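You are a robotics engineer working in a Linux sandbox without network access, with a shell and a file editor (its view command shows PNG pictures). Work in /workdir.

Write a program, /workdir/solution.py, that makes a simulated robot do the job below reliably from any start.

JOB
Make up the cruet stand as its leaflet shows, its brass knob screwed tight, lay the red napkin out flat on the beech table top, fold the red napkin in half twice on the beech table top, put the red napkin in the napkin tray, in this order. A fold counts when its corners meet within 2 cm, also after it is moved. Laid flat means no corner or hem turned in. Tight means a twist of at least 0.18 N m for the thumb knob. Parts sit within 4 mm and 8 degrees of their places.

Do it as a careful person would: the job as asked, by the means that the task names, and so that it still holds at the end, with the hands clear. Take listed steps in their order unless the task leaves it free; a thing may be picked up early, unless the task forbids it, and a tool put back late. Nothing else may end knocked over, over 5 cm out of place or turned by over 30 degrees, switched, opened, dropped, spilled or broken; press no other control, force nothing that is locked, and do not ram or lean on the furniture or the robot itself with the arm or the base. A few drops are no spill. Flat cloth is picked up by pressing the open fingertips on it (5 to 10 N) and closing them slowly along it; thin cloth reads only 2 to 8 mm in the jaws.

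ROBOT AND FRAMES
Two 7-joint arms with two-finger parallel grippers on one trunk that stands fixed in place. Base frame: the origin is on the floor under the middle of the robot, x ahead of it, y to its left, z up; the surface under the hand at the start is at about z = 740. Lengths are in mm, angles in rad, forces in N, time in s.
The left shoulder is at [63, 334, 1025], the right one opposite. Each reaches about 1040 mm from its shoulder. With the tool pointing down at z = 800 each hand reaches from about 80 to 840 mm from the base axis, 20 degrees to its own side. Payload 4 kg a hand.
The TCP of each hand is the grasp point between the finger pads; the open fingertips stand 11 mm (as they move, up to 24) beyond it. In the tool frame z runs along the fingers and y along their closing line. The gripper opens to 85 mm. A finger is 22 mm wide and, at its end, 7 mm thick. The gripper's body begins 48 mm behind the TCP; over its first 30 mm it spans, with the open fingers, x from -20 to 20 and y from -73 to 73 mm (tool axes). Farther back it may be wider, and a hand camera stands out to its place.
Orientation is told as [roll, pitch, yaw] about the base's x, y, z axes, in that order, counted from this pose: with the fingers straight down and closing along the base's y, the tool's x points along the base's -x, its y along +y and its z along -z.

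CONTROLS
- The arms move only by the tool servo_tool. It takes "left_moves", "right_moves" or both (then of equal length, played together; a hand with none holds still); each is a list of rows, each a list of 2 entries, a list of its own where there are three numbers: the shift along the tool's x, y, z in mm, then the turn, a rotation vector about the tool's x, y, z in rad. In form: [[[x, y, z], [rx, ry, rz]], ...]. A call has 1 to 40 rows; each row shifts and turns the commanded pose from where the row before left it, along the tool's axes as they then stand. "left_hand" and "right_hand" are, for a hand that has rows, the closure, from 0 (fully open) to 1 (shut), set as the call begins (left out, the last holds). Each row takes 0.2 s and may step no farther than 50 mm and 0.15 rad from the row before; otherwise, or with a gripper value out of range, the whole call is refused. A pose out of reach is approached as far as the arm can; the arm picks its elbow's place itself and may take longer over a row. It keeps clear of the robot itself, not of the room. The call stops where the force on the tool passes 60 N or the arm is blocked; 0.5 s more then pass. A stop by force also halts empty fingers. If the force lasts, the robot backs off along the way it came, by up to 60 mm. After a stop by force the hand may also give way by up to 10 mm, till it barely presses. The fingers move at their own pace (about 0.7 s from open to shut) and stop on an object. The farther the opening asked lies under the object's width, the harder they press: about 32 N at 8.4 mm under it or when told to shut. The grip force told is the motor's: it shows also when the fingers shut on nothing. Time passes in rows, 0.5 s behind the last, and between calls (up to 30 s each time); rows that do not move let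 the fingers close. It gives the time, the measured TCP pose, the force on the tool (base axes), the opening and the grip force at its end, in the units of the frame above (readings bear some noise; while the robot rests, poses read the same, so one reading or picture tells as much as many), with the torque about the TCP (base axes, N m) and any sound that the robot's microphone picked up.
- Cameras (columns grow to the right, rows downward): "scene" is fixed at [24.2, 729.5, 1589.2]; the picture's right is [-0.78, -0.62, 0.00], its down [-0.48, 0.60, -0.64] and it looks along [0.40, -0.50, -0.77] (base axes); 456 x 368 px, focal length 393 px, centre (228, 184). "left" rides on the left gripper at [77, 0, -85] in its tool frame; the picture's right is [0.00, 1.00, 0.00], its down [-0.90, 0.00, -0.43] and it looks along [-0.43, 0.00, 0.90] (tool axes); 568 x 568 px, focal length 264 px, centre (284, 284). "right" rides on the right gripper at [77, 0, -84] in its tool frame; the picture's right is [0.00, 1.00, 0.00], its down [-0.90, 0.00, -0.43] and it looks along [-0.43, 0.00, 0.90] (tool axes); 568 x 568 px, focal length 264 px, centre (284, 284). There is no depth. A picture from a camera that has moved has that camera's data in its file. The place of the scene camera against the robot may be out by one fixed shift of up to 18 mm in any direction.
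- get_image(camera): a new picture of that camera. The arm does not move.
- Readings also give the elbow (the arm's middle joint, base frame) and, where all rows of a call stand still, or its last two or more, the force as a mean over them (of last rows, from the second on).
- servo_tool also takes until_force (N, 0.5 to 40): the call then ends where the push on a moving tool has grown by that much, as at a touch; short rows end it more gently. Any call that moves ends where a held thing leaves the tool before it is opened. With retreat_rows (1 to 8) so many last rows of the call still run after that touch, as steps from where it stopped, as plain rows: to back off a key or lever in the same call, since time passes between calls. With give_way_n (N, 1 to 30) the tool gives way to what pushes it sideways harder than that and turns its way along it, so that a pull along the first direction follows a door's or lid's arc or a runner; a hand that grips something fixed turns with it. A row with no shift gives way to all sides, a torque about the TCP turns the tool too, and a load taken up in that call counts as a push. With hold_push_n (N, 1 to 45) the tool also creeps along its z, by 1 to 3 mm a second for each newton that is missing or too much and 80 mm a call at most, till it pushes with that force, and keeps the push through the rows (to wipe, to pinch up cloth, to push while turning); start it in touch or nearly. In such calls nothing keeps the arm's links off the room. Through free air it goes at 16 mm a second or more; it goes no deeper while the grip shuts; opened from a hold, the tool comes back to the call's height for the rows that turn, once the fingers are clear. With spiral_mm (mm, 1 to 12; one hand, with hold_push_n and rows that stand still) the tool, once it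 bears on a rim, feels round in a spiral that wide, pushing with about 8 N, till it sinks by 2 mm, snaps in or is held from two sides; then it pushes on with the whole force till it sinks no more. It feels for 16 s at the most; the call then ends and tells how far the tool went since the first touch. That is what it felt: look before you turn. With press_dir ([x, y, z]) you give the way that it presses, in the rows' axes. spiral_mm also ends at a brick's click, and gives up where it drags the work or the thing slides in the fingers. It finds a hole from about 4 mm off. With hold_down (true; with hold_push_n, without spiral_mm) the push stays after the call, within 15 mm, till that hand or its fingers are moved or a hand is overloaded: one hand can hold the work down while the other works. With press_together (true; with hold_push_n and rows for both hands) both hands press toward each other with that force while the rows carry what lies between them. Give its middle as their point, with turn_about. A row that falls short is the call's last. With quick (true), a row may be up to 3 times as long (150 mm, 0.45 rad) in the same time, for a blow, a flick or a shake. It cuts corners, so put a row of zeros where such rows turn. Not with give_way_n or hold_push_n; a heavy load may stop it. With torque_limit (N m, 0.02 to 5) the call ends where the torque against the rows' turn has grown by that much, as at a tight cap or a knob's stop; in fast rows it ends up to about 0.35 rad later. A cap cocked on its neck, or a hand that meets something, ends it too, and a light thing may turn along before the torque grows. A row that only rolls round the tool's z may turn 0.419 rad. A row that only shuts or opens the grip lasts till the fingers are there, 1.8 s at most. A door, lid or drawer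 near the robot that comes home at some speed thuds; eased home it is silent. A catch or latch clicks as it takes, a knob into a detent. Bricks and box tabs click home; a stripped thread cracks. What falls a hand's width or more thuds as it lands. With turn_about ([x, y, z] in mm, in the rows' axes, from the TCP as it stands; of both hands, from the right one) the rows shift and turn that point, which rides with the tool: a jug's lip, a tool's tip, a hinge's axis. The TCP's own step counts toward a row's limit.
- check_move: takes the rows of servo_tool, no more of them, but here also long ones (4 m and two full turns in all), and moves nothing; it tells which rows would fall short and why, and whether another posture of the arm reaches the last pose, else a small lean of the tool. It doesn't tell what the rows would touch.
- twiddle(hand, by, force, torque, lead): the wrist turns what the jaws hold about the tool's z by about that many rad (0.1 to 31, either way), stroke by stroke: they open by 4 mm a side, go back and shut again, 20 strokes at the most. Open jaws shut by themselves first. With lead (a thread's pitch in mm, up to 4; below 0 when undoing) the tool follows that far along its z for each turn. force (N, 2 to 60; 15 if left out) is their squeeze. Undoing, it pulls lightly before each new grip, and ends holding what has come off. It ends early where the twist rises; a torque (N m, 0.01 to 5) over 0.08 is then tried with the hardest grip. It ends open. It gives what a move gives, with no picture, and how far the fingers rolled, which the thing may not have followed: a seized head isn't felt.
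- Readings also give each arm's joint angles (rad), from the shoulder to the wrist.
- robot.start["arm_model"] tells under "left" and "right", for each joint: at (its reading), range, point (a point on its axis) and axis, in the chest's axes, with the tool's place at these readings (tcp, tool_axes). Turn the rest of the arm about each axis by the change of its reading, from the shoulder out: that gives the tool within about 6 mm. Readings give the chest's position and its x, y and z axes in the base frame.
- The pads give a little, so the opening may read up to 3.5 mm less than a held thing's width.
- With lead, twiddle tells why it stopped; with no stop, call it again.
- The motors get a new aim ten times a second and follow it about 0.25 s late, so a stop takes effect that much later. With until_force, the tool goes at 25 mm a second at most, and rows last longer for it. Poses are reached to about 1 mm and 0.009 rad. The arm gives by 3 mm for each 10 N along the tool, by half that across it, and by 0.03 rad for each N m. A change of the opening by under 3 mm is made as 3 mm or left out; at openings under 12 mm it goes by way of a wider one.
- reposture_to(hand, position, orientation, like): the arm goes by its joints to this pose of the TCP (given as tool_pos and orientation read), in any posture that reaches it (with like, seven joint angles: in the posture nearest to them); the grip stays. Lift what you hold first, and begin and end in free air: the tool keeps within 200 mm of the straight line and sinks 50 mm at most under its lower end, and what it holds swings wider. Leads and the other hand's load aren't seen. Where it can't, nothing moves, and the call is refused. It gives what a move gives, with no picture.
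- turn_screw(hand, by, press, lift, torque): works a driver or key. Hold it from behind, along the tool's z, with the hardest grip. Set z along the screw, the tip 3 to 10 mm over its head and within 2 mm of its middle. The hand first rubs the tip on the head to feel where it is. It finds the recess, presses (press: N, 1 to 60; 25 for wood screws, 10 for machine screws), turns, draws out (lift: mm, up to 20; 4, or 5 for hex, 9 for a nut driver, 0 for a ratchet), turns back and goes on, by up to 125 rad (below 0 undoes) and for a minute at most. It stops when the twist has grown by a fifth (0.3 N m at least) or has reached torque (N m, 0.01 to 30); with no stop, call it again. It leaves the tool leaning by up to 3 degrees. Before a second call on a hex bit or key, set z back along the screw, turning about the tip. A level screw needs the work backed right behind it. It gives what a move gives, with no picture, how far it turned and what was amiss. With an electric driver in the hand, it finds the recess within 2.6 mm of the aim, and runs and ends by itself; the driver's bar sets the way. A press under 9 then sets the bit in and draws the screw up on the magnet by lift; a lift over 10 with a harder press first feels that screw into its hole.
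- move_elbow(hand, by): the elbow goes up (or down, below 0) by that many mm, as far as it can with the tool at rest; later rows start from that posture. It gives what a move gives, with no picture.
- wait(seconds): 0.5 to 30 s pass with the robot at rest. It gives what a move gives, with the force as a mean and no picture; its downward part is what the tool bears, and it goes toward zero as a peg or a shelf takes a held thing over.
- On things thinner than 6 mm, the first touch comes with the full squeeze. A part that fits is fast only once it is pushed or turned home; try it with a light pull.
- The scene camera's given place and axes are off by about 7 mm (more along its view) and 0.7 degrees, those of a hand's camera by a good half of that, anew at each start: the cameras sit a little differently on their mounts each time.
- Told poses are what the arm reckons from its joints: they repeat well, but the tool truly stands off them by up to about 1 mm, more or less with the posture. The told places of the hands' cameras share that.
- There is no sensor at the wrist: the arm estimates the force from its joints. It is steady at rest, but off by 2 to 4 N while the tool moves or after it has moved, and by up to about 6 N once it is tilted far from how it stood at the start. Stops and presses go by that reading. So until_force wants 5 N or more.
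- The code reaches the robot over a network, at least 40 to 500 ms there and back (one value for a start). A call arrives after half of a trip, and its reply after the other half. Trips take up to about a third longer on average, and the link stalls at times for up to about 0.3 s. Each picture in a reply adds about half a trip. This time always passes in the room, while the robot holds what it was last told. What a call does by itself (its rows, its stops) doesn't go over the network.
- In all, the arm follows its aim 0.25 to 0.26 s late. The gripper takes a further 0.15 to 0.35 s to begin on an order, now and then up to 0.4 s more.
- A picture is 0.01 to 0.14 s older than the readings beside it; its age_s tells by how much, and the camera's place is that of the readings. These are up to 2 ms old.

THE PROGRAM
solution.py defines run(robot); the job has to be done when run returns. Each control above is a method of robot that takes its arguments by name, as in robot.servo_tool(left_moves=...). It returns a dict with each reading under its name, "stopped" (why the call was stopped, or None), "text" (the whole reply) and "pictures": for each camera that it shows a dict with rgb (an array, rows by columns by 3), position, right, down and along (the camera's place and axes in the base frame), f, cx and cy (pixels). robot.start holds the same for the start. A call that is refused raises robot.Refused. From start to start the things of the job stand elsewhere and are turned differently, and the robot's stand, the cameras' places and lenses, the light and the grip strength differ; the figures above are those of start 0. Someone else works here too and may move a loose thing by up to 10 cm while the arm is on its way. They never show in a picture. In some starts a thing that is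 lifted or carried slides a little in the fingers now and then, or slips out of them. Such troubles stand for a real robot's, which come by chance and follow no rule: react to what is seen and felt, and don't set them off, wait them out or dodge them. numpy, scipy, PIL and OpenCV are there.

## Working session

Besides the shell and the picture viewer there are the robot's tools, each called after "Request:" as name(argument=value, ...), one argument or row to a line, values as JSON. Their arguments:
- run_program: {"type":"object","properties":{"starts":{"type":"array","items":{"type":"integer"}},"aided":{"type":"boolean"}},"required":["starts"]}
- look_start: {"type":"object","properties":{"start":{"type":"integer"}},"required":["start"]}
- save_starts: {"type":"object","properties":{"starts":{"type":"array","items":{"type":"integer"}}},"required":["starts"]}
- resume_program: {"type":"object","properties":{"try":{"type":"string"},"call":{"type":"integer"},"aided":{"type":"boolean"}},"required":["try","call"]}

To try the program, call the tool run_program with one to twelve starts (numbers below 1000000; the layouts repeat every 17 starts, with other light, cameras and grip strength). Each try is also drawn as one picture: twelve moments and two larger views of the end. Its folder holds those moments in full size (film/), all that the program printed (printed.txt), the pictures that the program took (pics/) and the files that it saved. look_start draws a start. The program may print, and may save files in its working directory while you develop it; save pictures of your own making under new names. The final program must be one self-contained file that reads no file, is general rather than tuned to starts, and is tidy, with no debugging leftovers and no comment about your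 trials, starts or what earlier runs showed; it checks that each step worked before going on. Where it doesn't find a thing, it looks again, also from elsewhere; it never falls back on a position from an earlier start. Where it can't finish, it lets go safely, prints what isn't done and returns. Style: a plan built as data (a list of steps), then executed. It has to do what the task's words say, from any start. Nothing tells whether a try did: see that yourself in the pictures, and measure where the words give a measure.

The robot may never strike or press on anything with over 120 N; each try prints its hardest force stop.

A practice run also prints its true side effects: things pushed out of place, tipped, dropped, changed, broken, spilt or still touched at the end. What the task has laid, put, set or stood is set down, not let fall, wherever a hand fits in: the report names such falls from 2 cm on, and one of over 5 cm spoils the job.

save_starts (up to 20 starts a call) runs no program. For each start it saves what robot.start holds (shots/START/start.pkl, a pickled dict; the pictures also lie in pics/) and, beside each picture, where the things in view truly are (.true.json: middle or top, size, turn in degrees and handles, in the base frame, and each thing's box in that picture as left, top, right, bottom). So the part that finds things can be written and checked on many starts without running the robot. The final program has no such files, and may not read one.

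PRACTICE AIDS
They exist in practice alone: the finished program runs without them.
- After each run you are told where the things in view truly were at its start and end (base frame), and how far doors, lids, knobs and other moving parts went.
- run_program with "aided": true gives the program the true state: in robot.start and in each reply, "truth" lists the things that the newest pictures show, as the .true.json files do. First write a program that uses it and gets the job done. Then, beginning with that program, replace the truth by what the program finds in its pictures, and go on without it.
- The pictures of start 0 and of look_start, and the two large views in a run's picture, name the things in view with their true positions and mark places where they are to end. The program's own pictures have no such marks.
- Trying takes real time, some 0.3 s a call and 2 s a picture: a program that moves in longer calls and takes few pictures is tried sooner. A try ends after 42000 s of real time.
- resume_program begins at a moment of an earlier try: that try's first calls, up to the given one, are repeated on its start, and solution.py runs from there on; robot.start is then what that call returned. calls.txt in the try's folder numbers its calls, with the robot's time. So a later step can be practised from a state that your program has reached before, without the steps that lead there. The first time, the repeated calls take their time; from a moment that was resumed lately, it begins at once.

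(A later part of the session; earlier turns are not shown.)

```bash
cd /workdir; ls; wc -l src/*.py
```

```text
__pycache__
cal016.pkl
cm.sh
cr.sh
cz.py
ds
ds.py
dv.py
e1.py
e2.py
e3.py
ears.py
exp
f1.py
f2.py
f3.py
fin.py
fl.py
fm.sh
fs.py
g1.py
g2.py
g3.py
g4.py
g5.py
gl.sh
k10.py
k78.py
k9.py
la.sh
lg.sh
lib0.py
lib1.py
lp.py
m.py
mk.sh
mm.sh
mont.py
pics
pk.py
pv.py
rows.npy
rs.sh
runs
sh.sh
shots
solution.py
sq.py
src
src_158
src_169
src_176
src_179
start0
sub.py
tl.py
truth.py
v
var.txt
vars.txt
w1.py
   261 src/a_core.py
   220 src/b_vision.py
   396 src/c_things.py
    70 src/d_place.py
   529 src/e_cruet.py
    70 src/f_boxes.py
   139 src/f_cloth.py
   272 src/g_hands.py
   410 src/h_napkin.py
    71 src/y_plan.py
    38 src/z_dev.py
  2476 total
```

```bash
cd /workdir; cat src/h_napkin.py
```

```text
# ---------------------------------------------------------------- the napkin's steps

HALF = SIDE / 2


class Napkin:
    """Spreading, folding and stowing the napkin."""

    def __init__(self, place, cruet):
        self.place, self.body, self.cruet = place, place.body, cruet
        self.hands = ClothHands(place)
        self.tray = self.basket = self.spot = self.cloth = None
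        self.surveys, self.stalls, self.folded, self.ply, self.depth = 0, 0, False, 2.2, HALF

    # ---- looking

    def survey(self):
        """Find the tray and the basket, and choose the spot on the beech top with the most room."""
        place = self.place
        aside = 45 * heading(2.4 * self.surveys) * min(self.surveys, 1)
        self.surveys += 1
        self.body.heeds_losses = False
        place.park("left")
        views = [place.view_from("right", aside + [x, y, 1060], down(0, lean))
                 for x, y, lean in ((420, -350, 0), (420, -50, 0), (600, -50, 0.2), (600, -350, 0.2))]
        if self.spot is None:
            calibrate(place.eyes["right"], views)
        self.tray, self.basket = (find_box(views, kind, place.table) for kind in (TRAY, BASKET))
        spots = mesh(max(place.table.front + 180, 480) + np.arange(0, 30, 10),
                     place.table.left - np.arange(340, 560, 5), LYING).reshape(-1, 3)
        cloud = self.obstacles()
        room = (np.abs(spots[:, None, :2] - cloud[None, cloud[:, 2] < 790, :2]) - [30, 0]).max(2).min(1)
        self.spot = spots[np.argmax(np.minimum(room, 215) - 0.15 * np.abs(spots[:, 1] - 30))]

    def obstacles(self):
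        return np.vstack([self.cruet.obstacles(None)[::3], *(part for box in (self.tray, self.basket) for part in (box.cloud(), box.lid()))])

    def look(self):
        """The napkin as it shows from over the work spot, else from other sides."""
        self.hands.part()
        self.place.park("left")
        views = [self.place.view_from("right", at(self.spot, 1040), TOOL_DOWN)]
        for aside in ([120, -220, 0], [-60, -220, 0], [0, 120, 0], None):
            try:
                self.cloth = Cloth(views, self.spot, 480)
                if self.cloth.is_whole() or aside is None:
                    return self.cloth
            except Failed:
                if aside is None:
                    raise
            views.append(self.place.view_from("right", at(self.spot + aside, 1060), down(0, 0.2 * (aside[0] > 0))))

    # ---- spreading

    def draw_out(self, box):
        """Drag the napkin from a box onto the work spot by a bit of it that lies in a corner."""
        place, hands, hand = self.place, self.hands, "right"
        yaw = bearing(box.middle - self.body.arms[hand].shoulder)
        views = [place.view_from(hand, at(box.middle - 110 * heading(yaw), 930), down(yaw, 0.25))]
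        if box is self.basket:
            box = self.basket = find_box(views, BASKET, place.table)
        heap, goal = Cloth(views, box.middle, 170, box.kind.floor + 8), self.spot + [-135, 165, 0]
        corner = min((box.point(box.kind.half * signs, box.kind.floor) for signs in itertools.product((1, -1), repeat=2)),
                     key=lambda point: apart(point, goal - 65 * LEFTWARD))
        closing = box.axes[:, 1]
        axes, rim = hands.level_axes(hand, corner, closing), box.cloud()
        spots = heap.plane[::3, ::3].reshape(-1, 3) + UP * (11 * abs(axes[2, 0]) - 8)
        spots = spots[np.all([heap.covers(spots + by * closing) for by in (-20, 0, 20)], 0) & (box.outside_by(spots) < -12)]
        point = next((spot for spot in spots[np.argsort(np.linalg.norm(spots - corner, axis=1))]
                      if clearance(*tips_at(spot, axes, 36), 36, rim) > 7), None)
        if point is None:
            raise Failed(f"the fingers find no place to take the napkin in the {box.kind.name}")
        hands.pinch(heap, {hand: point}, closing, {hand: axes}, 36)
        self.drag(hand, point, closing, goal)

    def drag(self, hand, point, closing, goal, height=75):
        """Draw the pinched napkin to a point of the table, at first so high above it, and let go."""
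        hands, way, axes = self.hands, unit(at(goal - point, 0)), self.body.aim[hand][1]
        stops = (at(point + min(9000 / height, apart(point, goal) / 2) * way, TABLE + height),
                 at(goal - min(100, apart(point, goal) / 3) * way, TABLE + max(35, height / 3.6)), at(goal, TABLE + 10))

        def winds_up(turned):
            poses = [hands.reaching(hand, stop, turned) for stop in stops]
            return any(abs(self.body.foresee(hand, poses[:count])[0][6]) > 2.7 for count in (1, 2, 3))

        yaws = wrap(2 * (bearing(way) - bearing(closing))) / 2 + np.array(sorted(np.arange(-2.4, 2.5, 0.3), key=abs))
        choices = [down(bearing(axes[:, 1]) - np.pi / 2 + yaw) for yaw in yaws if abs(yaw) < 2]
        turned = next(itertools.filterfalse(winds_up, choices), axes)
        hands.lead({hand: at(point, TABLE + height)}, {hand: axes})
        for stop in stops:
            hands.lead({hand: stop}, {hand: turned})
        hands.release(hand, heading(bearing(turned[:, 1])))

    def pinch_axes(self, points):
        """Tool axes with which both hands can pinch at {hand: point}, if there are any."""
        line, cloud = unit(points["left"] - points["right"]), self.obstacles()
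        poses = {h: self.hands.reaching(h, points[h], facing(line), 48) for h in HANDS}
        stretch = max(self.body.arms[hand].stretch(*pose) for hand, pose in poses.items())
        if apart(*points.values()) > 170 and (abs(line[0]) < 0.8 or stretch < 0.93) and all(
                points[h][0] > self.place.table.front + 12 and abs(pose[1][2, 1]) < 0.04 and pose[1][2, 2] < -0.93
                and clearance(*pose, 48, cloud) > 6 for h, pose in poses.items()):
            return {hand: pose[1] for hand, pose in poses.items()}
        return None

    def holds(self, cloth):
        """Pairs of points to lift the napkin by, the best first: neighbouring corners, else tips far apart.

        Hung from opposite corners it would fold onto itself, so a lone corner is taken some way along its edge.
        Where it lies double, the fingers nip the very edge, so as to take only the layer that sticks out."""
        options, pairs = [], list(itertools.permutations(cloth.peaks(), 2))
        double = cloth.area < 0.6 * SIDE ** 2 and (self.stalls or self.folded) or cloth.area < 0.5 * SIDE ** 2
        ends = [id(first) for first, second in pairs if apart(first.point, second.point) > 400]
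        for first, second in pairs:
            gap, points = apart(first.point, second.point), [p.point + 36 * p.inward for p in (first, second)]
            line = unit(second.point - first.point)
            likely = first.likeness > 0.45 or cloth.area > 0.65 * SIDE ** 2 or id(second) in ends and cloth.area > 0.4 * SIDE ** 2
            if likely and 0.45 < first.inward @ line < 0.9 and 250 < gap < 345:
                inward = across(line) * np.sign(across(line) @ first.inward)
                points = [peak.point + along * line + 10 * inward for peak, along in ((first, 35), (second, -35))]
                options.append((1000 + 200 * (first.likeness + second.likeness) - abs(gap - SIDE) / 2,
                                [cloth.edge(point + 15 * inward, -inward) - 3 * inward if double and id(peak) not in ends
                                 else point for peak, point in zip((first, second), points)]))
                continue
            if first.likeness > 0.65 and gap > 345:
                for sign in (1, -1):
                    edge, inward = (turn(UP * side * np.pi / 4) @ first.inward for side in (sign, -sign))
                    length = apart(first.point, cloth.edge(first.point + 12 * first.inward, edge))
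                    options.append((gap + length, [first.point + np.clip(length - 22, 21, 105) * edge + 26 * inward, points[1]]))
            options.append((gap, points))
        holds = []
        for _, points in sorted(options, key=lambda option: -option[0]):
            points = dict(zip(HANDS, sorted(points, key=lambda point: -point[1])))
            if apart(*points.values()) > 0.6 * max(apart(*p) for _, p in options) and self.pinch_axes(points) \
                    and all(max(apart(points[h], other[h]) for h in HANDS) > 40 for other in holds):
                holds.append(points)
        return holds

    def thickest(self, cloth, points):
        """How thick a pinch may be: a nip at the very edge is to take one layer only."""
        return np.inf if cloth.covers(np.array(list(points.values()))).any() else self.ply + 0.25

    def gather(self, cloth):
        """Drag the napkin onto the work spot with one hand, by the bit nearest to where that is to end."""
        goal, cloud = self.spot + [-135, 165, 0], self.obstacles()
        for peak in sorted(cloth.peaks(), key=lambda peak: apart(peak.point, goal) - 1000 * (apart(peak.point, goal) > 150)):
            point, hand = peak.point + 30 * peak.inward, "left" if peak.point[1] > self.spot[1] + 80 else "right"
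            axes = self.hands.level_axes(hand, point, peak.inward)
            if point[0] > self.place.table.front + 12 and min(box.outside_by(point) for box in (self.tray, self.basket)) > 0 \
                    and clearance(*tips_at(point, axes, 48), 48, cloud) > 6:
                self.place.park("right" if hand == "left" else "left")
                self.hands.pinch(cloth, {hand: point}, peak.inward, {hand: axes})
                return self.drag(hand, point, peak.inward, goal if apart(point, goal) > 150 else self.spot + [100, -100, 0])
        raise Failed("the fingers find no place to take the napkin")

    def peel(self, cloth):
        """Nip the edge of a bundle beside its best corner and lift it high, so that its layers fall open."""
        goal, cloud = self.spot + [-135, 165, 0], self.obstacles()
        choices = [(peak, turn(UP * sign * np.pi / 4) @ peak.inward, turn(UP * -sign * np.pi / 4) @ peak.inward)
                   for peak in sorted(cloth.peaks(), key=lambda peak: -peak.likeness) for sign in (1, -1)]
        for peak, edge, inward in choices[self.stalls // 3 % 4:] + choices:
            point = cloth.edge(peak.point + 30 * edge + 30 * inward, -inward) - 3 * inward
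            hand = "left" if point[1] > self.spot[1] + 80 else "right"
            axes = self.hands.level_axes(hand, point, edge)
            if point[0] > self.place.table.front + 12 and clearance(*tips_at(point, axes, 48), 48, cloud) > 6:
                self.place.park("right" if hand == "left" else "left")
                self.hands.pinch(cloth, {hand: point}, edge, {hand: axes}, thickest=self.thickest(cloth, {hand: point}))
                self.hands.lead({hand: at(point, TABLE + 200)}, {hand: axes})
                return self.drag(hand, self.spot + [130, -130, 0], edge, goal, 340)
        raise Failed("the fingers find no place to take the napkin")

    def take(self, cloth, points):
        """Pinch the napkin with both hands, closing along the line between them."""
        hands, line = self.hands, unit(points["left"] - points["right"])
        hands.pinch(cloth, points, line, {h: hands.reaching(h, points[h], facing(line), 48)[1] for h in HANDS},
                    thickest=self.thickest(cloth, points))
        DEV(self, "pinched", 2)

    def hang(self, points, widest):
        """Lift the napkin by two points and pull it taut between them over the work spot; tells the hands' distance."""
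        hands, span = self.hands, apart(*points.values())
        hands.carry(sum(points.values()) / 2, unit(points["left"] - points["right"]), span, 110, 25)
        hands.carry(self.spot, LEFTWARD, span - 15, 335, 30)
        return hands.tauten(self.spot, 335, widest)

    def draw_down(self, span, way):
        """Lay the hanging napkin onto the work spot, drawing it one way along a lane with room for the hands.

        Hung by two corners, it is drawn over the table's edge, which combs its lower corners out."""
        if 205 < span < 262:
            way, start = AHEAD, at([self.place.table.front - 32, self.spot[1]], LYING)
            end = self.spot[0] + 145 - start[0]
            profile = (0, 320), (0, 190), (90, 160), (200, 115), (end - 70, 60), (end, 10)
        else:
            hang = np.interp(span, [240, 340], [SIDE - 25, 235])
            start = np.maximum(self.spot - way * (hang - 90), [305, -np.inf, 0])
            profile = (0, hang + 30), (0, hang - 3), (70, hang - 38), (0.52 * hang, 0.58 * hang), (hang - 30, 60), (hang + 55, 10)
        stops, cloud = [(start + along * way, height) for along, height in profile], self.obstacles()

        def worth(lane):
            shift, slack = lane
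            room = min(clearance(*tips_at(at(middle + (shift + sign * (span - slack + 52) / 2) * LEFTWARD, TABLE + height),
                                          down(np.pi), 52), 52, cloud) for middle, height in stops[3:] for sign in (1, -1))
            return min(room, 20) - 0.02 * abs(shift - max(span / 2 - 130, 0)) - 0.1 * slack

        shift, slack = max(itertools.product(np.arange(-60, 91, 15), (0, 40, 80, 120)), key=worth)
        for middle, height in stops[:-1]:
            self.hands.carry(middle + shift * LEFTWARD, LEFTWARD, span - slack, height)
        self.hands.set_down(stops[-1][0] + shift * LEFTWARD, way, span - slack, (-18, -17, -14, -4, 0))

    def hem(self, cloth, outward):
        """Where the hands take the two corners of the spread napkin's far or near hem."""
        corners = {hand: cloth.corner(outward, sign * cloth.directions()[1]) for hand, sign in SIDES.items()}
        line, outward = crosswise(corners, outward)
        return {h: cloth.edge(corners[h] - 35 * sign * line - 25 * outward, outward) - 10 * outward for h, sign in SIDES.items()}

    def lay_flat(self):
        """Hang the napkin up and lay it down till it is spread, with no corner turned in."""
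        for _ in range(14):
            before, cloth = self.cloth, self.look()
            self.stalls = self.stalls + 1 if before and abs(cloth.area - before.area) < 0.06 * SIDE ** 2 else 0
            spread, holds, ahead = cloth.area / SIDE ** 2, self.holds(cloth), cloth.directions()[0]
            flaws = cloth.flaws(0.55) if spread > 0.88 else []
            ways = sorted((-ahead, ahead), key=lambda way: sum(way @ flaw > 0 for flaw in flaws)) if spread > 0.88 else ()
            holds = [hem for hem in (self.hem(cloth, way) for way in ways) if self.pinch_axes(hem)][:1 + (self.stalls > 3)] or holds
            points = holds[self.stalls // 2 % len(holds)] if holds else None
            DEV(self, "look", 1, cloth, points)
            log(">>   flaws", len(flaws), [round(p.likeness * 100) for p in cloth.peaks()])
            if spread > 0.915 and not flaws:
                return
            boxes = [box for box in (self.basket, self.tray) if np.mean(box.outside_by(cloth.outline) < 10) > 0.6]
            if boxes:
                self.draw_out(boxes[0])
            elif spread < 0.28 and (self.folded or self.stalls % 3 == 2):
                self.peel(cloth)
            elif points:
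                way = AHEAD * np.sign(across(points["left"] - points["right"]) @ (cloth.middle - points["left"]))
                self.take(cloth, points)
                self.draw_down(self.hang(points, 380), way)
            else:
                self.gather(cloth)
            self.folded = self.folded and bool(boxes)
        raise Failed("the napkin would not lie flat")

    # ---- folding

    def corners_ahead(self, expected, way, line, within):
        """The corners that the hands are to fold onto, as their own cameras show them."""
        seen = {h: Cloth([self.place.look(h)], expected[h], 140).tip(way + sign * line) + way for h, sign in SIDES.items()}
        log(">>   goals", *(g.round().astype(int).tolist() for g in seen.values()))
        return {hand: seen[hand] if apart(seen[hand], expected[hand]) < within else expected[hand] for hand in HANDS}

    def fold_once(self):
        """Hang the napkin by its near corners, draw its lower half onto the table over the edge and bring the upper half back."""
        hands, points, way = self.hands, self.hem(self.cloth, -self.cloth.directions()[0]), -AHEAD
        self.take(self.cloth, points)
        if not all(1.4 < self.body.width(hand) < 2.7 for hand in HANDS):
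            hands.unpinch(crosswise(points, way)[0])
            raise Failed("the fingers did not take the corners cleanly")
        span = self.hang(points, 270)
        if not 213 < span < 231:
            self.draw_down(span, way)
            raise Failed("the fingers took too much or too little of the corners")
        self.folded, self.ply = True, max(map(self.body.width, HANDS))
        front = self.place.table.front
        hem = at([front + 36, max(self.tray.cloud()[:, 1].max() + 185, np.interp(front, [250, 400], [90, 30]))], LYING)
        for along, height in ((-68, 320), (-68, 215), (20, 170), (80, 135), (166, 135)):
            hands.carry(hem + along * AHEAD, LEFTWARD, span, height)
        DEV(self, "pulled", 2)
        goals = {hand: hem + sign * HALF * LEFTWARD for hand, sign in SIDES.items()}
        for within, stops in ((0, ((102, 115), (45, 64))), (40, ((20, 45),)), (15, ((12, 38),))):
            goals = self.corners_ahead(goals, -AHEAD, LEFTWARD, within) if within else goals
            DEV(self, "goal", 2)
            line, way = crosswise(goals, way)
            ends = {h: goals[h] - 13 * way - 46 * sign * line for h, sign in SIDES.items()}
            line, way = crosswise(ends, way)
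            for back, height in stops:
                hands.carry(sum(ends.values()) / 2 - back * way, line, span, height, 15)
        hands.set_down(sum(ends.values()) / 2, way, min(span, apart(*ends.values())), (12, 5, 0, 0, 0))

    def jut_spot(self, hand, cloth, twist, ys):
        """The first of these places along the table's edge with room for the folded napkin and for the hand that takes its corner."""
        cloud, side = self.obstacles(), SIDES[hand]
        length = np.ptp(cloth.outline @ cloth.directions()[1])
        for least_yaw, y in itertools.product((-0.01, -0.11, -0.21), ys):
            corner = at([self.place.table.front - JUT, y], LYING)
            ahead, outward = ((cloud - corner) @ turn(UP * twist) * [1, side, 0]).T[:2]
            if not np.any((ahead < HALF + 12) & (-length - 12 < outward) & (outward < 26)) and all(
                    self.hands.clamping(hand, corner + [8, slack, 0], cloud, least_yaw) for slack in (-6, 6)):
                return corner
        raise Failed("there is no room for the napkin at the table's edge")

    def jut(self, hand, twist, ys):
        """Slide the folded napkin till its near corner on this hand's side juts over the table's edge; tells where to take it."""
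        place, side, cloth = self.place, SIDES[hand], self.cloth
        goal = self.jut_spot(hand, cloth, twist, ys)
        place.park("right" if hand == "left" else "left")
        for tries in range(4):
            view = place.view_from(hand, at([place.table.front + 45, cloth.middle[1] + 40 * side], 1000), down(np.pi))
            cloth = self.cloth = Cloth([view], cloth.middle, 330)
            ahead, left = cloth.directions()
            near, far = (cloth.corner(way, side * left) for way in (-ahead, ahead))
            brink = place.table.brink(view, near + 60 * side * left)
            if near[0] > brink:
                self.depth = (far - near) @ ahead
            near, goal[0] = near - ahead * max(self.depth - (far - near) @ ahead, 0), brink - JUT
            DEV(self, "jut", 1, cloth)
            log(">>   by", (goal - near).round(), round(twist - bearing(ahead), 2), "depth", round(self.depth), "goal", goal)
            if np.all(np.abs([*(goal - near)[:2], twist - bearing(ahead)]) < np.array([4, 8, 0.05]) * (1 + tries / 3)):
                return cloth.edge(near + (brink - 6 - near[0]) * ahead - 25 * side * left, side * LEFTWARD) * [0, 1, 1] + (brink - 18) * AHEAD
            offset = np.array([85, -80 * side, 0])
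            self.hands.slide(hand, near + turn(UP * bearing(ahead)) @ offset, goal + turn(UP * twist) @ offset, (bearing(ahead), twist))
            cloth.middle = cloth.middle + goal - near
        raise Failed("the corner does not jut over the table's edge")

    def fold_twice(self):
        """Turn the left end of the strip over onto the right end, held by its corners and by its spine."""
        hands, arm = self.hands, self.body.arms["right"]
        ys = np.arange(100, 360, 5)
        easy = max(y for y in ys if arm.stretch(*tips_at([self.place.table.front + 137, y + 15, TABLE], TOOL_DOWN)) < 0.97)
        edge = self.jut("left", 0.17, sorted(ys[ys < easy + 45], key=lambda y: abs(y - easy)))
        ahead, left = self.cloth.directions()
        ends, goals = ({h: self.cloth.corner(way, -sign * ahead) for h, sign in SIDES.items()} for way in (left, -left))
        ends["left"] -= ahead * (self.depth - (ends["right"] - ends["left"]) @ ahead)
        spine = self.cloth.edge(ends["right"] - 20 * ahead - 30 * left, left)
        leaned = [down(bearing(-ahead), lean) for lean in np.arange(0.08, -0.4, -0.04)]
        way = hands.clamp("left", edge, self.obstacles())
        if self.body.width("left") < self.ply - 0.45:
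            hands.release("left", left)
            raise Failed("the fingers did not take both layers")
        hands.clasp(self.cloth, "right", spine, left, next((r for r in leaned if arm.stretch(*tips_at(spine, r)) < 0.985), leaned[-1]))
        held, yaws = {h: hands.tips(h) for h in HANDS}, np.array([bearing(way), 2 * bearing(left) - bearing(way)]) + np.pi / 2
        lands = {h: goals[h] + (ends[h] - held[h]) @ left * left + ((held[h] - ends[h]) @ ahead + 6) * ahead for h in HANDS}
        for share, lead, lean in ((0.06, 0, 0.65), (0.18, 0, 0.45), (0.33, 0, 0.25), (0.5, 0, 0.1), (0.7, 0.03, 0), (0.87, 0.08, 0)):
            shares = {"left": share, "right": share + lead}
            hands.lead_close({h: at(held[h] + s * (lands[h] - held[h]), TABLE + 112 * (4 * s * (1 - s)) ** 0.8) for h, s in shares.items()},
                             {"left": down(np.interp(share, [0.3, 0.9], yaws), lean, -np.pi / 2),
                              "right": turn(AHEAD * 0.6 * share ** 2) @ down(bearing(-ahead), 0.24)})
            DEV(self, f"over{share}")
        hands.release("right", -left, 35)
        self.place.park("right")
        goal = Cloth([self.place.look("left")], goals["left"], 140).tip(-2 * left - ahead)
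        log(">>   goal", goal, goals["left"])
        land = lands["left"] + (goal - goals["left"]) * (apart(goal, goals["left"]) < 35)
        for back, height, lean in ((14, 36, 0.6), (0, 12, 0.85)):
            hands.lead_close({"left": at(land + back * left, TABLE + height)}, {"left": down(yaws[1], lean, np.pi / 2)})
        DEV(self, "landed")
        hands.release("left", -left)
        DEV(self, "open")

    def check_shape(self, length, width):
        """Make sure that the napkin lies as a neat rectangle of this size from left to right and from near to far."""
        cloth = self.look()
        DEV(self, "strip" if length > HALF else "packet", 1, cloth)
        size = np.array([np.ptp(cloth.outline @ way) for way in cloth.directions()[::-1]])
        log(">>   size", size.round(), round(cloth.area / length / width, 2))
        if np.abs(size - [length, width]).max() > 40 or abs(cloth.area / (length * width) - 1) > 0.25:
            raise Failed("the corners of the napkin do not meet")

    # ---- stowing

    def stow(self):
        """Draw the folded napkin by all four corners over the tray's rim, low, so that its layers stay together."""
        hands, hand = self.hands, "right"
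        if self.tray.outside_by(self.cloth.outline).max() < 0:
            return
        tray = self.tray = find_box([self.place.view_from(hand, at(self.tray.middle, 1040), TOOL_DOWN)], TRAY, self.place.table)
        way = hands.clamp(hand, self.jut(hand, -0.08, self.cloth.tip(-LEFTWARD)[1] + np.arange(0, 260, 5)), self.obstacles())
        start, yaw = hands.tips(hand), wrap(4 * tray.angle) / 4
        ahead, right = heading(yaw), heading(yaw - np.pi / 2)
        stops = [(start + [10, -10, 40], 0.8), (start + [70, -60, 60], 0.8)]
        stops += [(tray.middle + back * -ahead + aside * right + height * UP, lean)
                  for back, aside, height, lean in ((-40, -60, 110, 0.5), (0, -12, 95, 0.5), (48, 22, 50, 0.4), (72, 40, 16, 0.25))]
        for point, lean in stops:
            hands.lead_close({hand: point}, {hand: down(bearing(way) - np.pi / 2, lean, bearing(-way))})
            DEV(self, "drag", 2)
        hands.release(hand, way)

    def check_tray(self):
        """Make sure that the napkin lies in the tray, still folded."""
        view = self.place.view_from("right", at(self.tray.middle, 1000), TOOL_DOWN)
        cloth = self.cloth = Cloth([view], self.tray.middle, 200, TRAY.floor + 6)
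        DEV(self, "stowed", 1, cloth)
        size = np.array([np.ptp(cloth.outline @ way) for way in cloth.directions()[::-1]])
        log(">>   size", size.round(), round(cloth.area / HALF ** 2, 2))
        if self.tray.outside_by(cloth.outline).max() > 0 or size.max() > HALF + 50:
            raise Failed("the napkin does not lie folded in the tray")

    def let_go(self):
        """Lower what the hands still hold onto the table, and draw them clear."""
        body, hands = self.body, self.hands
        body.play({hand: [body.aim[hand]] * 3 for hand in HANDS})
        hands.holding = tuple(hand for hand in hands.holding if not hands.empty([hand]))
        here = {hand: hands.tips(hand) for hand in hands.holding}
        axes, height = {h: body.aim[h][1] for h in here}, max((point[2] - TABLE for point in here.values()), default=0)
        if len(here) == 1 and height > 150:
            hand, = here
            hands.part()
            self.place.park("right" if hand == "left" else "left")
            self.drag(hand, self.spot + [130, -130, 0], axes[hand][:, 1], self.spot + [-135, 165, 0], 340)
        elif here:
            hands.holding, middle = (), sum(here.values()) / len(here)
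            for goal, level in ((self.spot + 90 * AHEAD, height), (self.spot - 120 * AHEAD, 20)) if height > 150 else ((middle, 20),):
                hands.lead({h: at(p - middle + goal, TABLE + level) for h, p in here.items()}, axes)
        hands.assume(dict(body.aim), 50)
        hands.rise(HANDS, 60)
        hands.part()
        for hand in HANDS:
            self.place.withdraw(hand)
```

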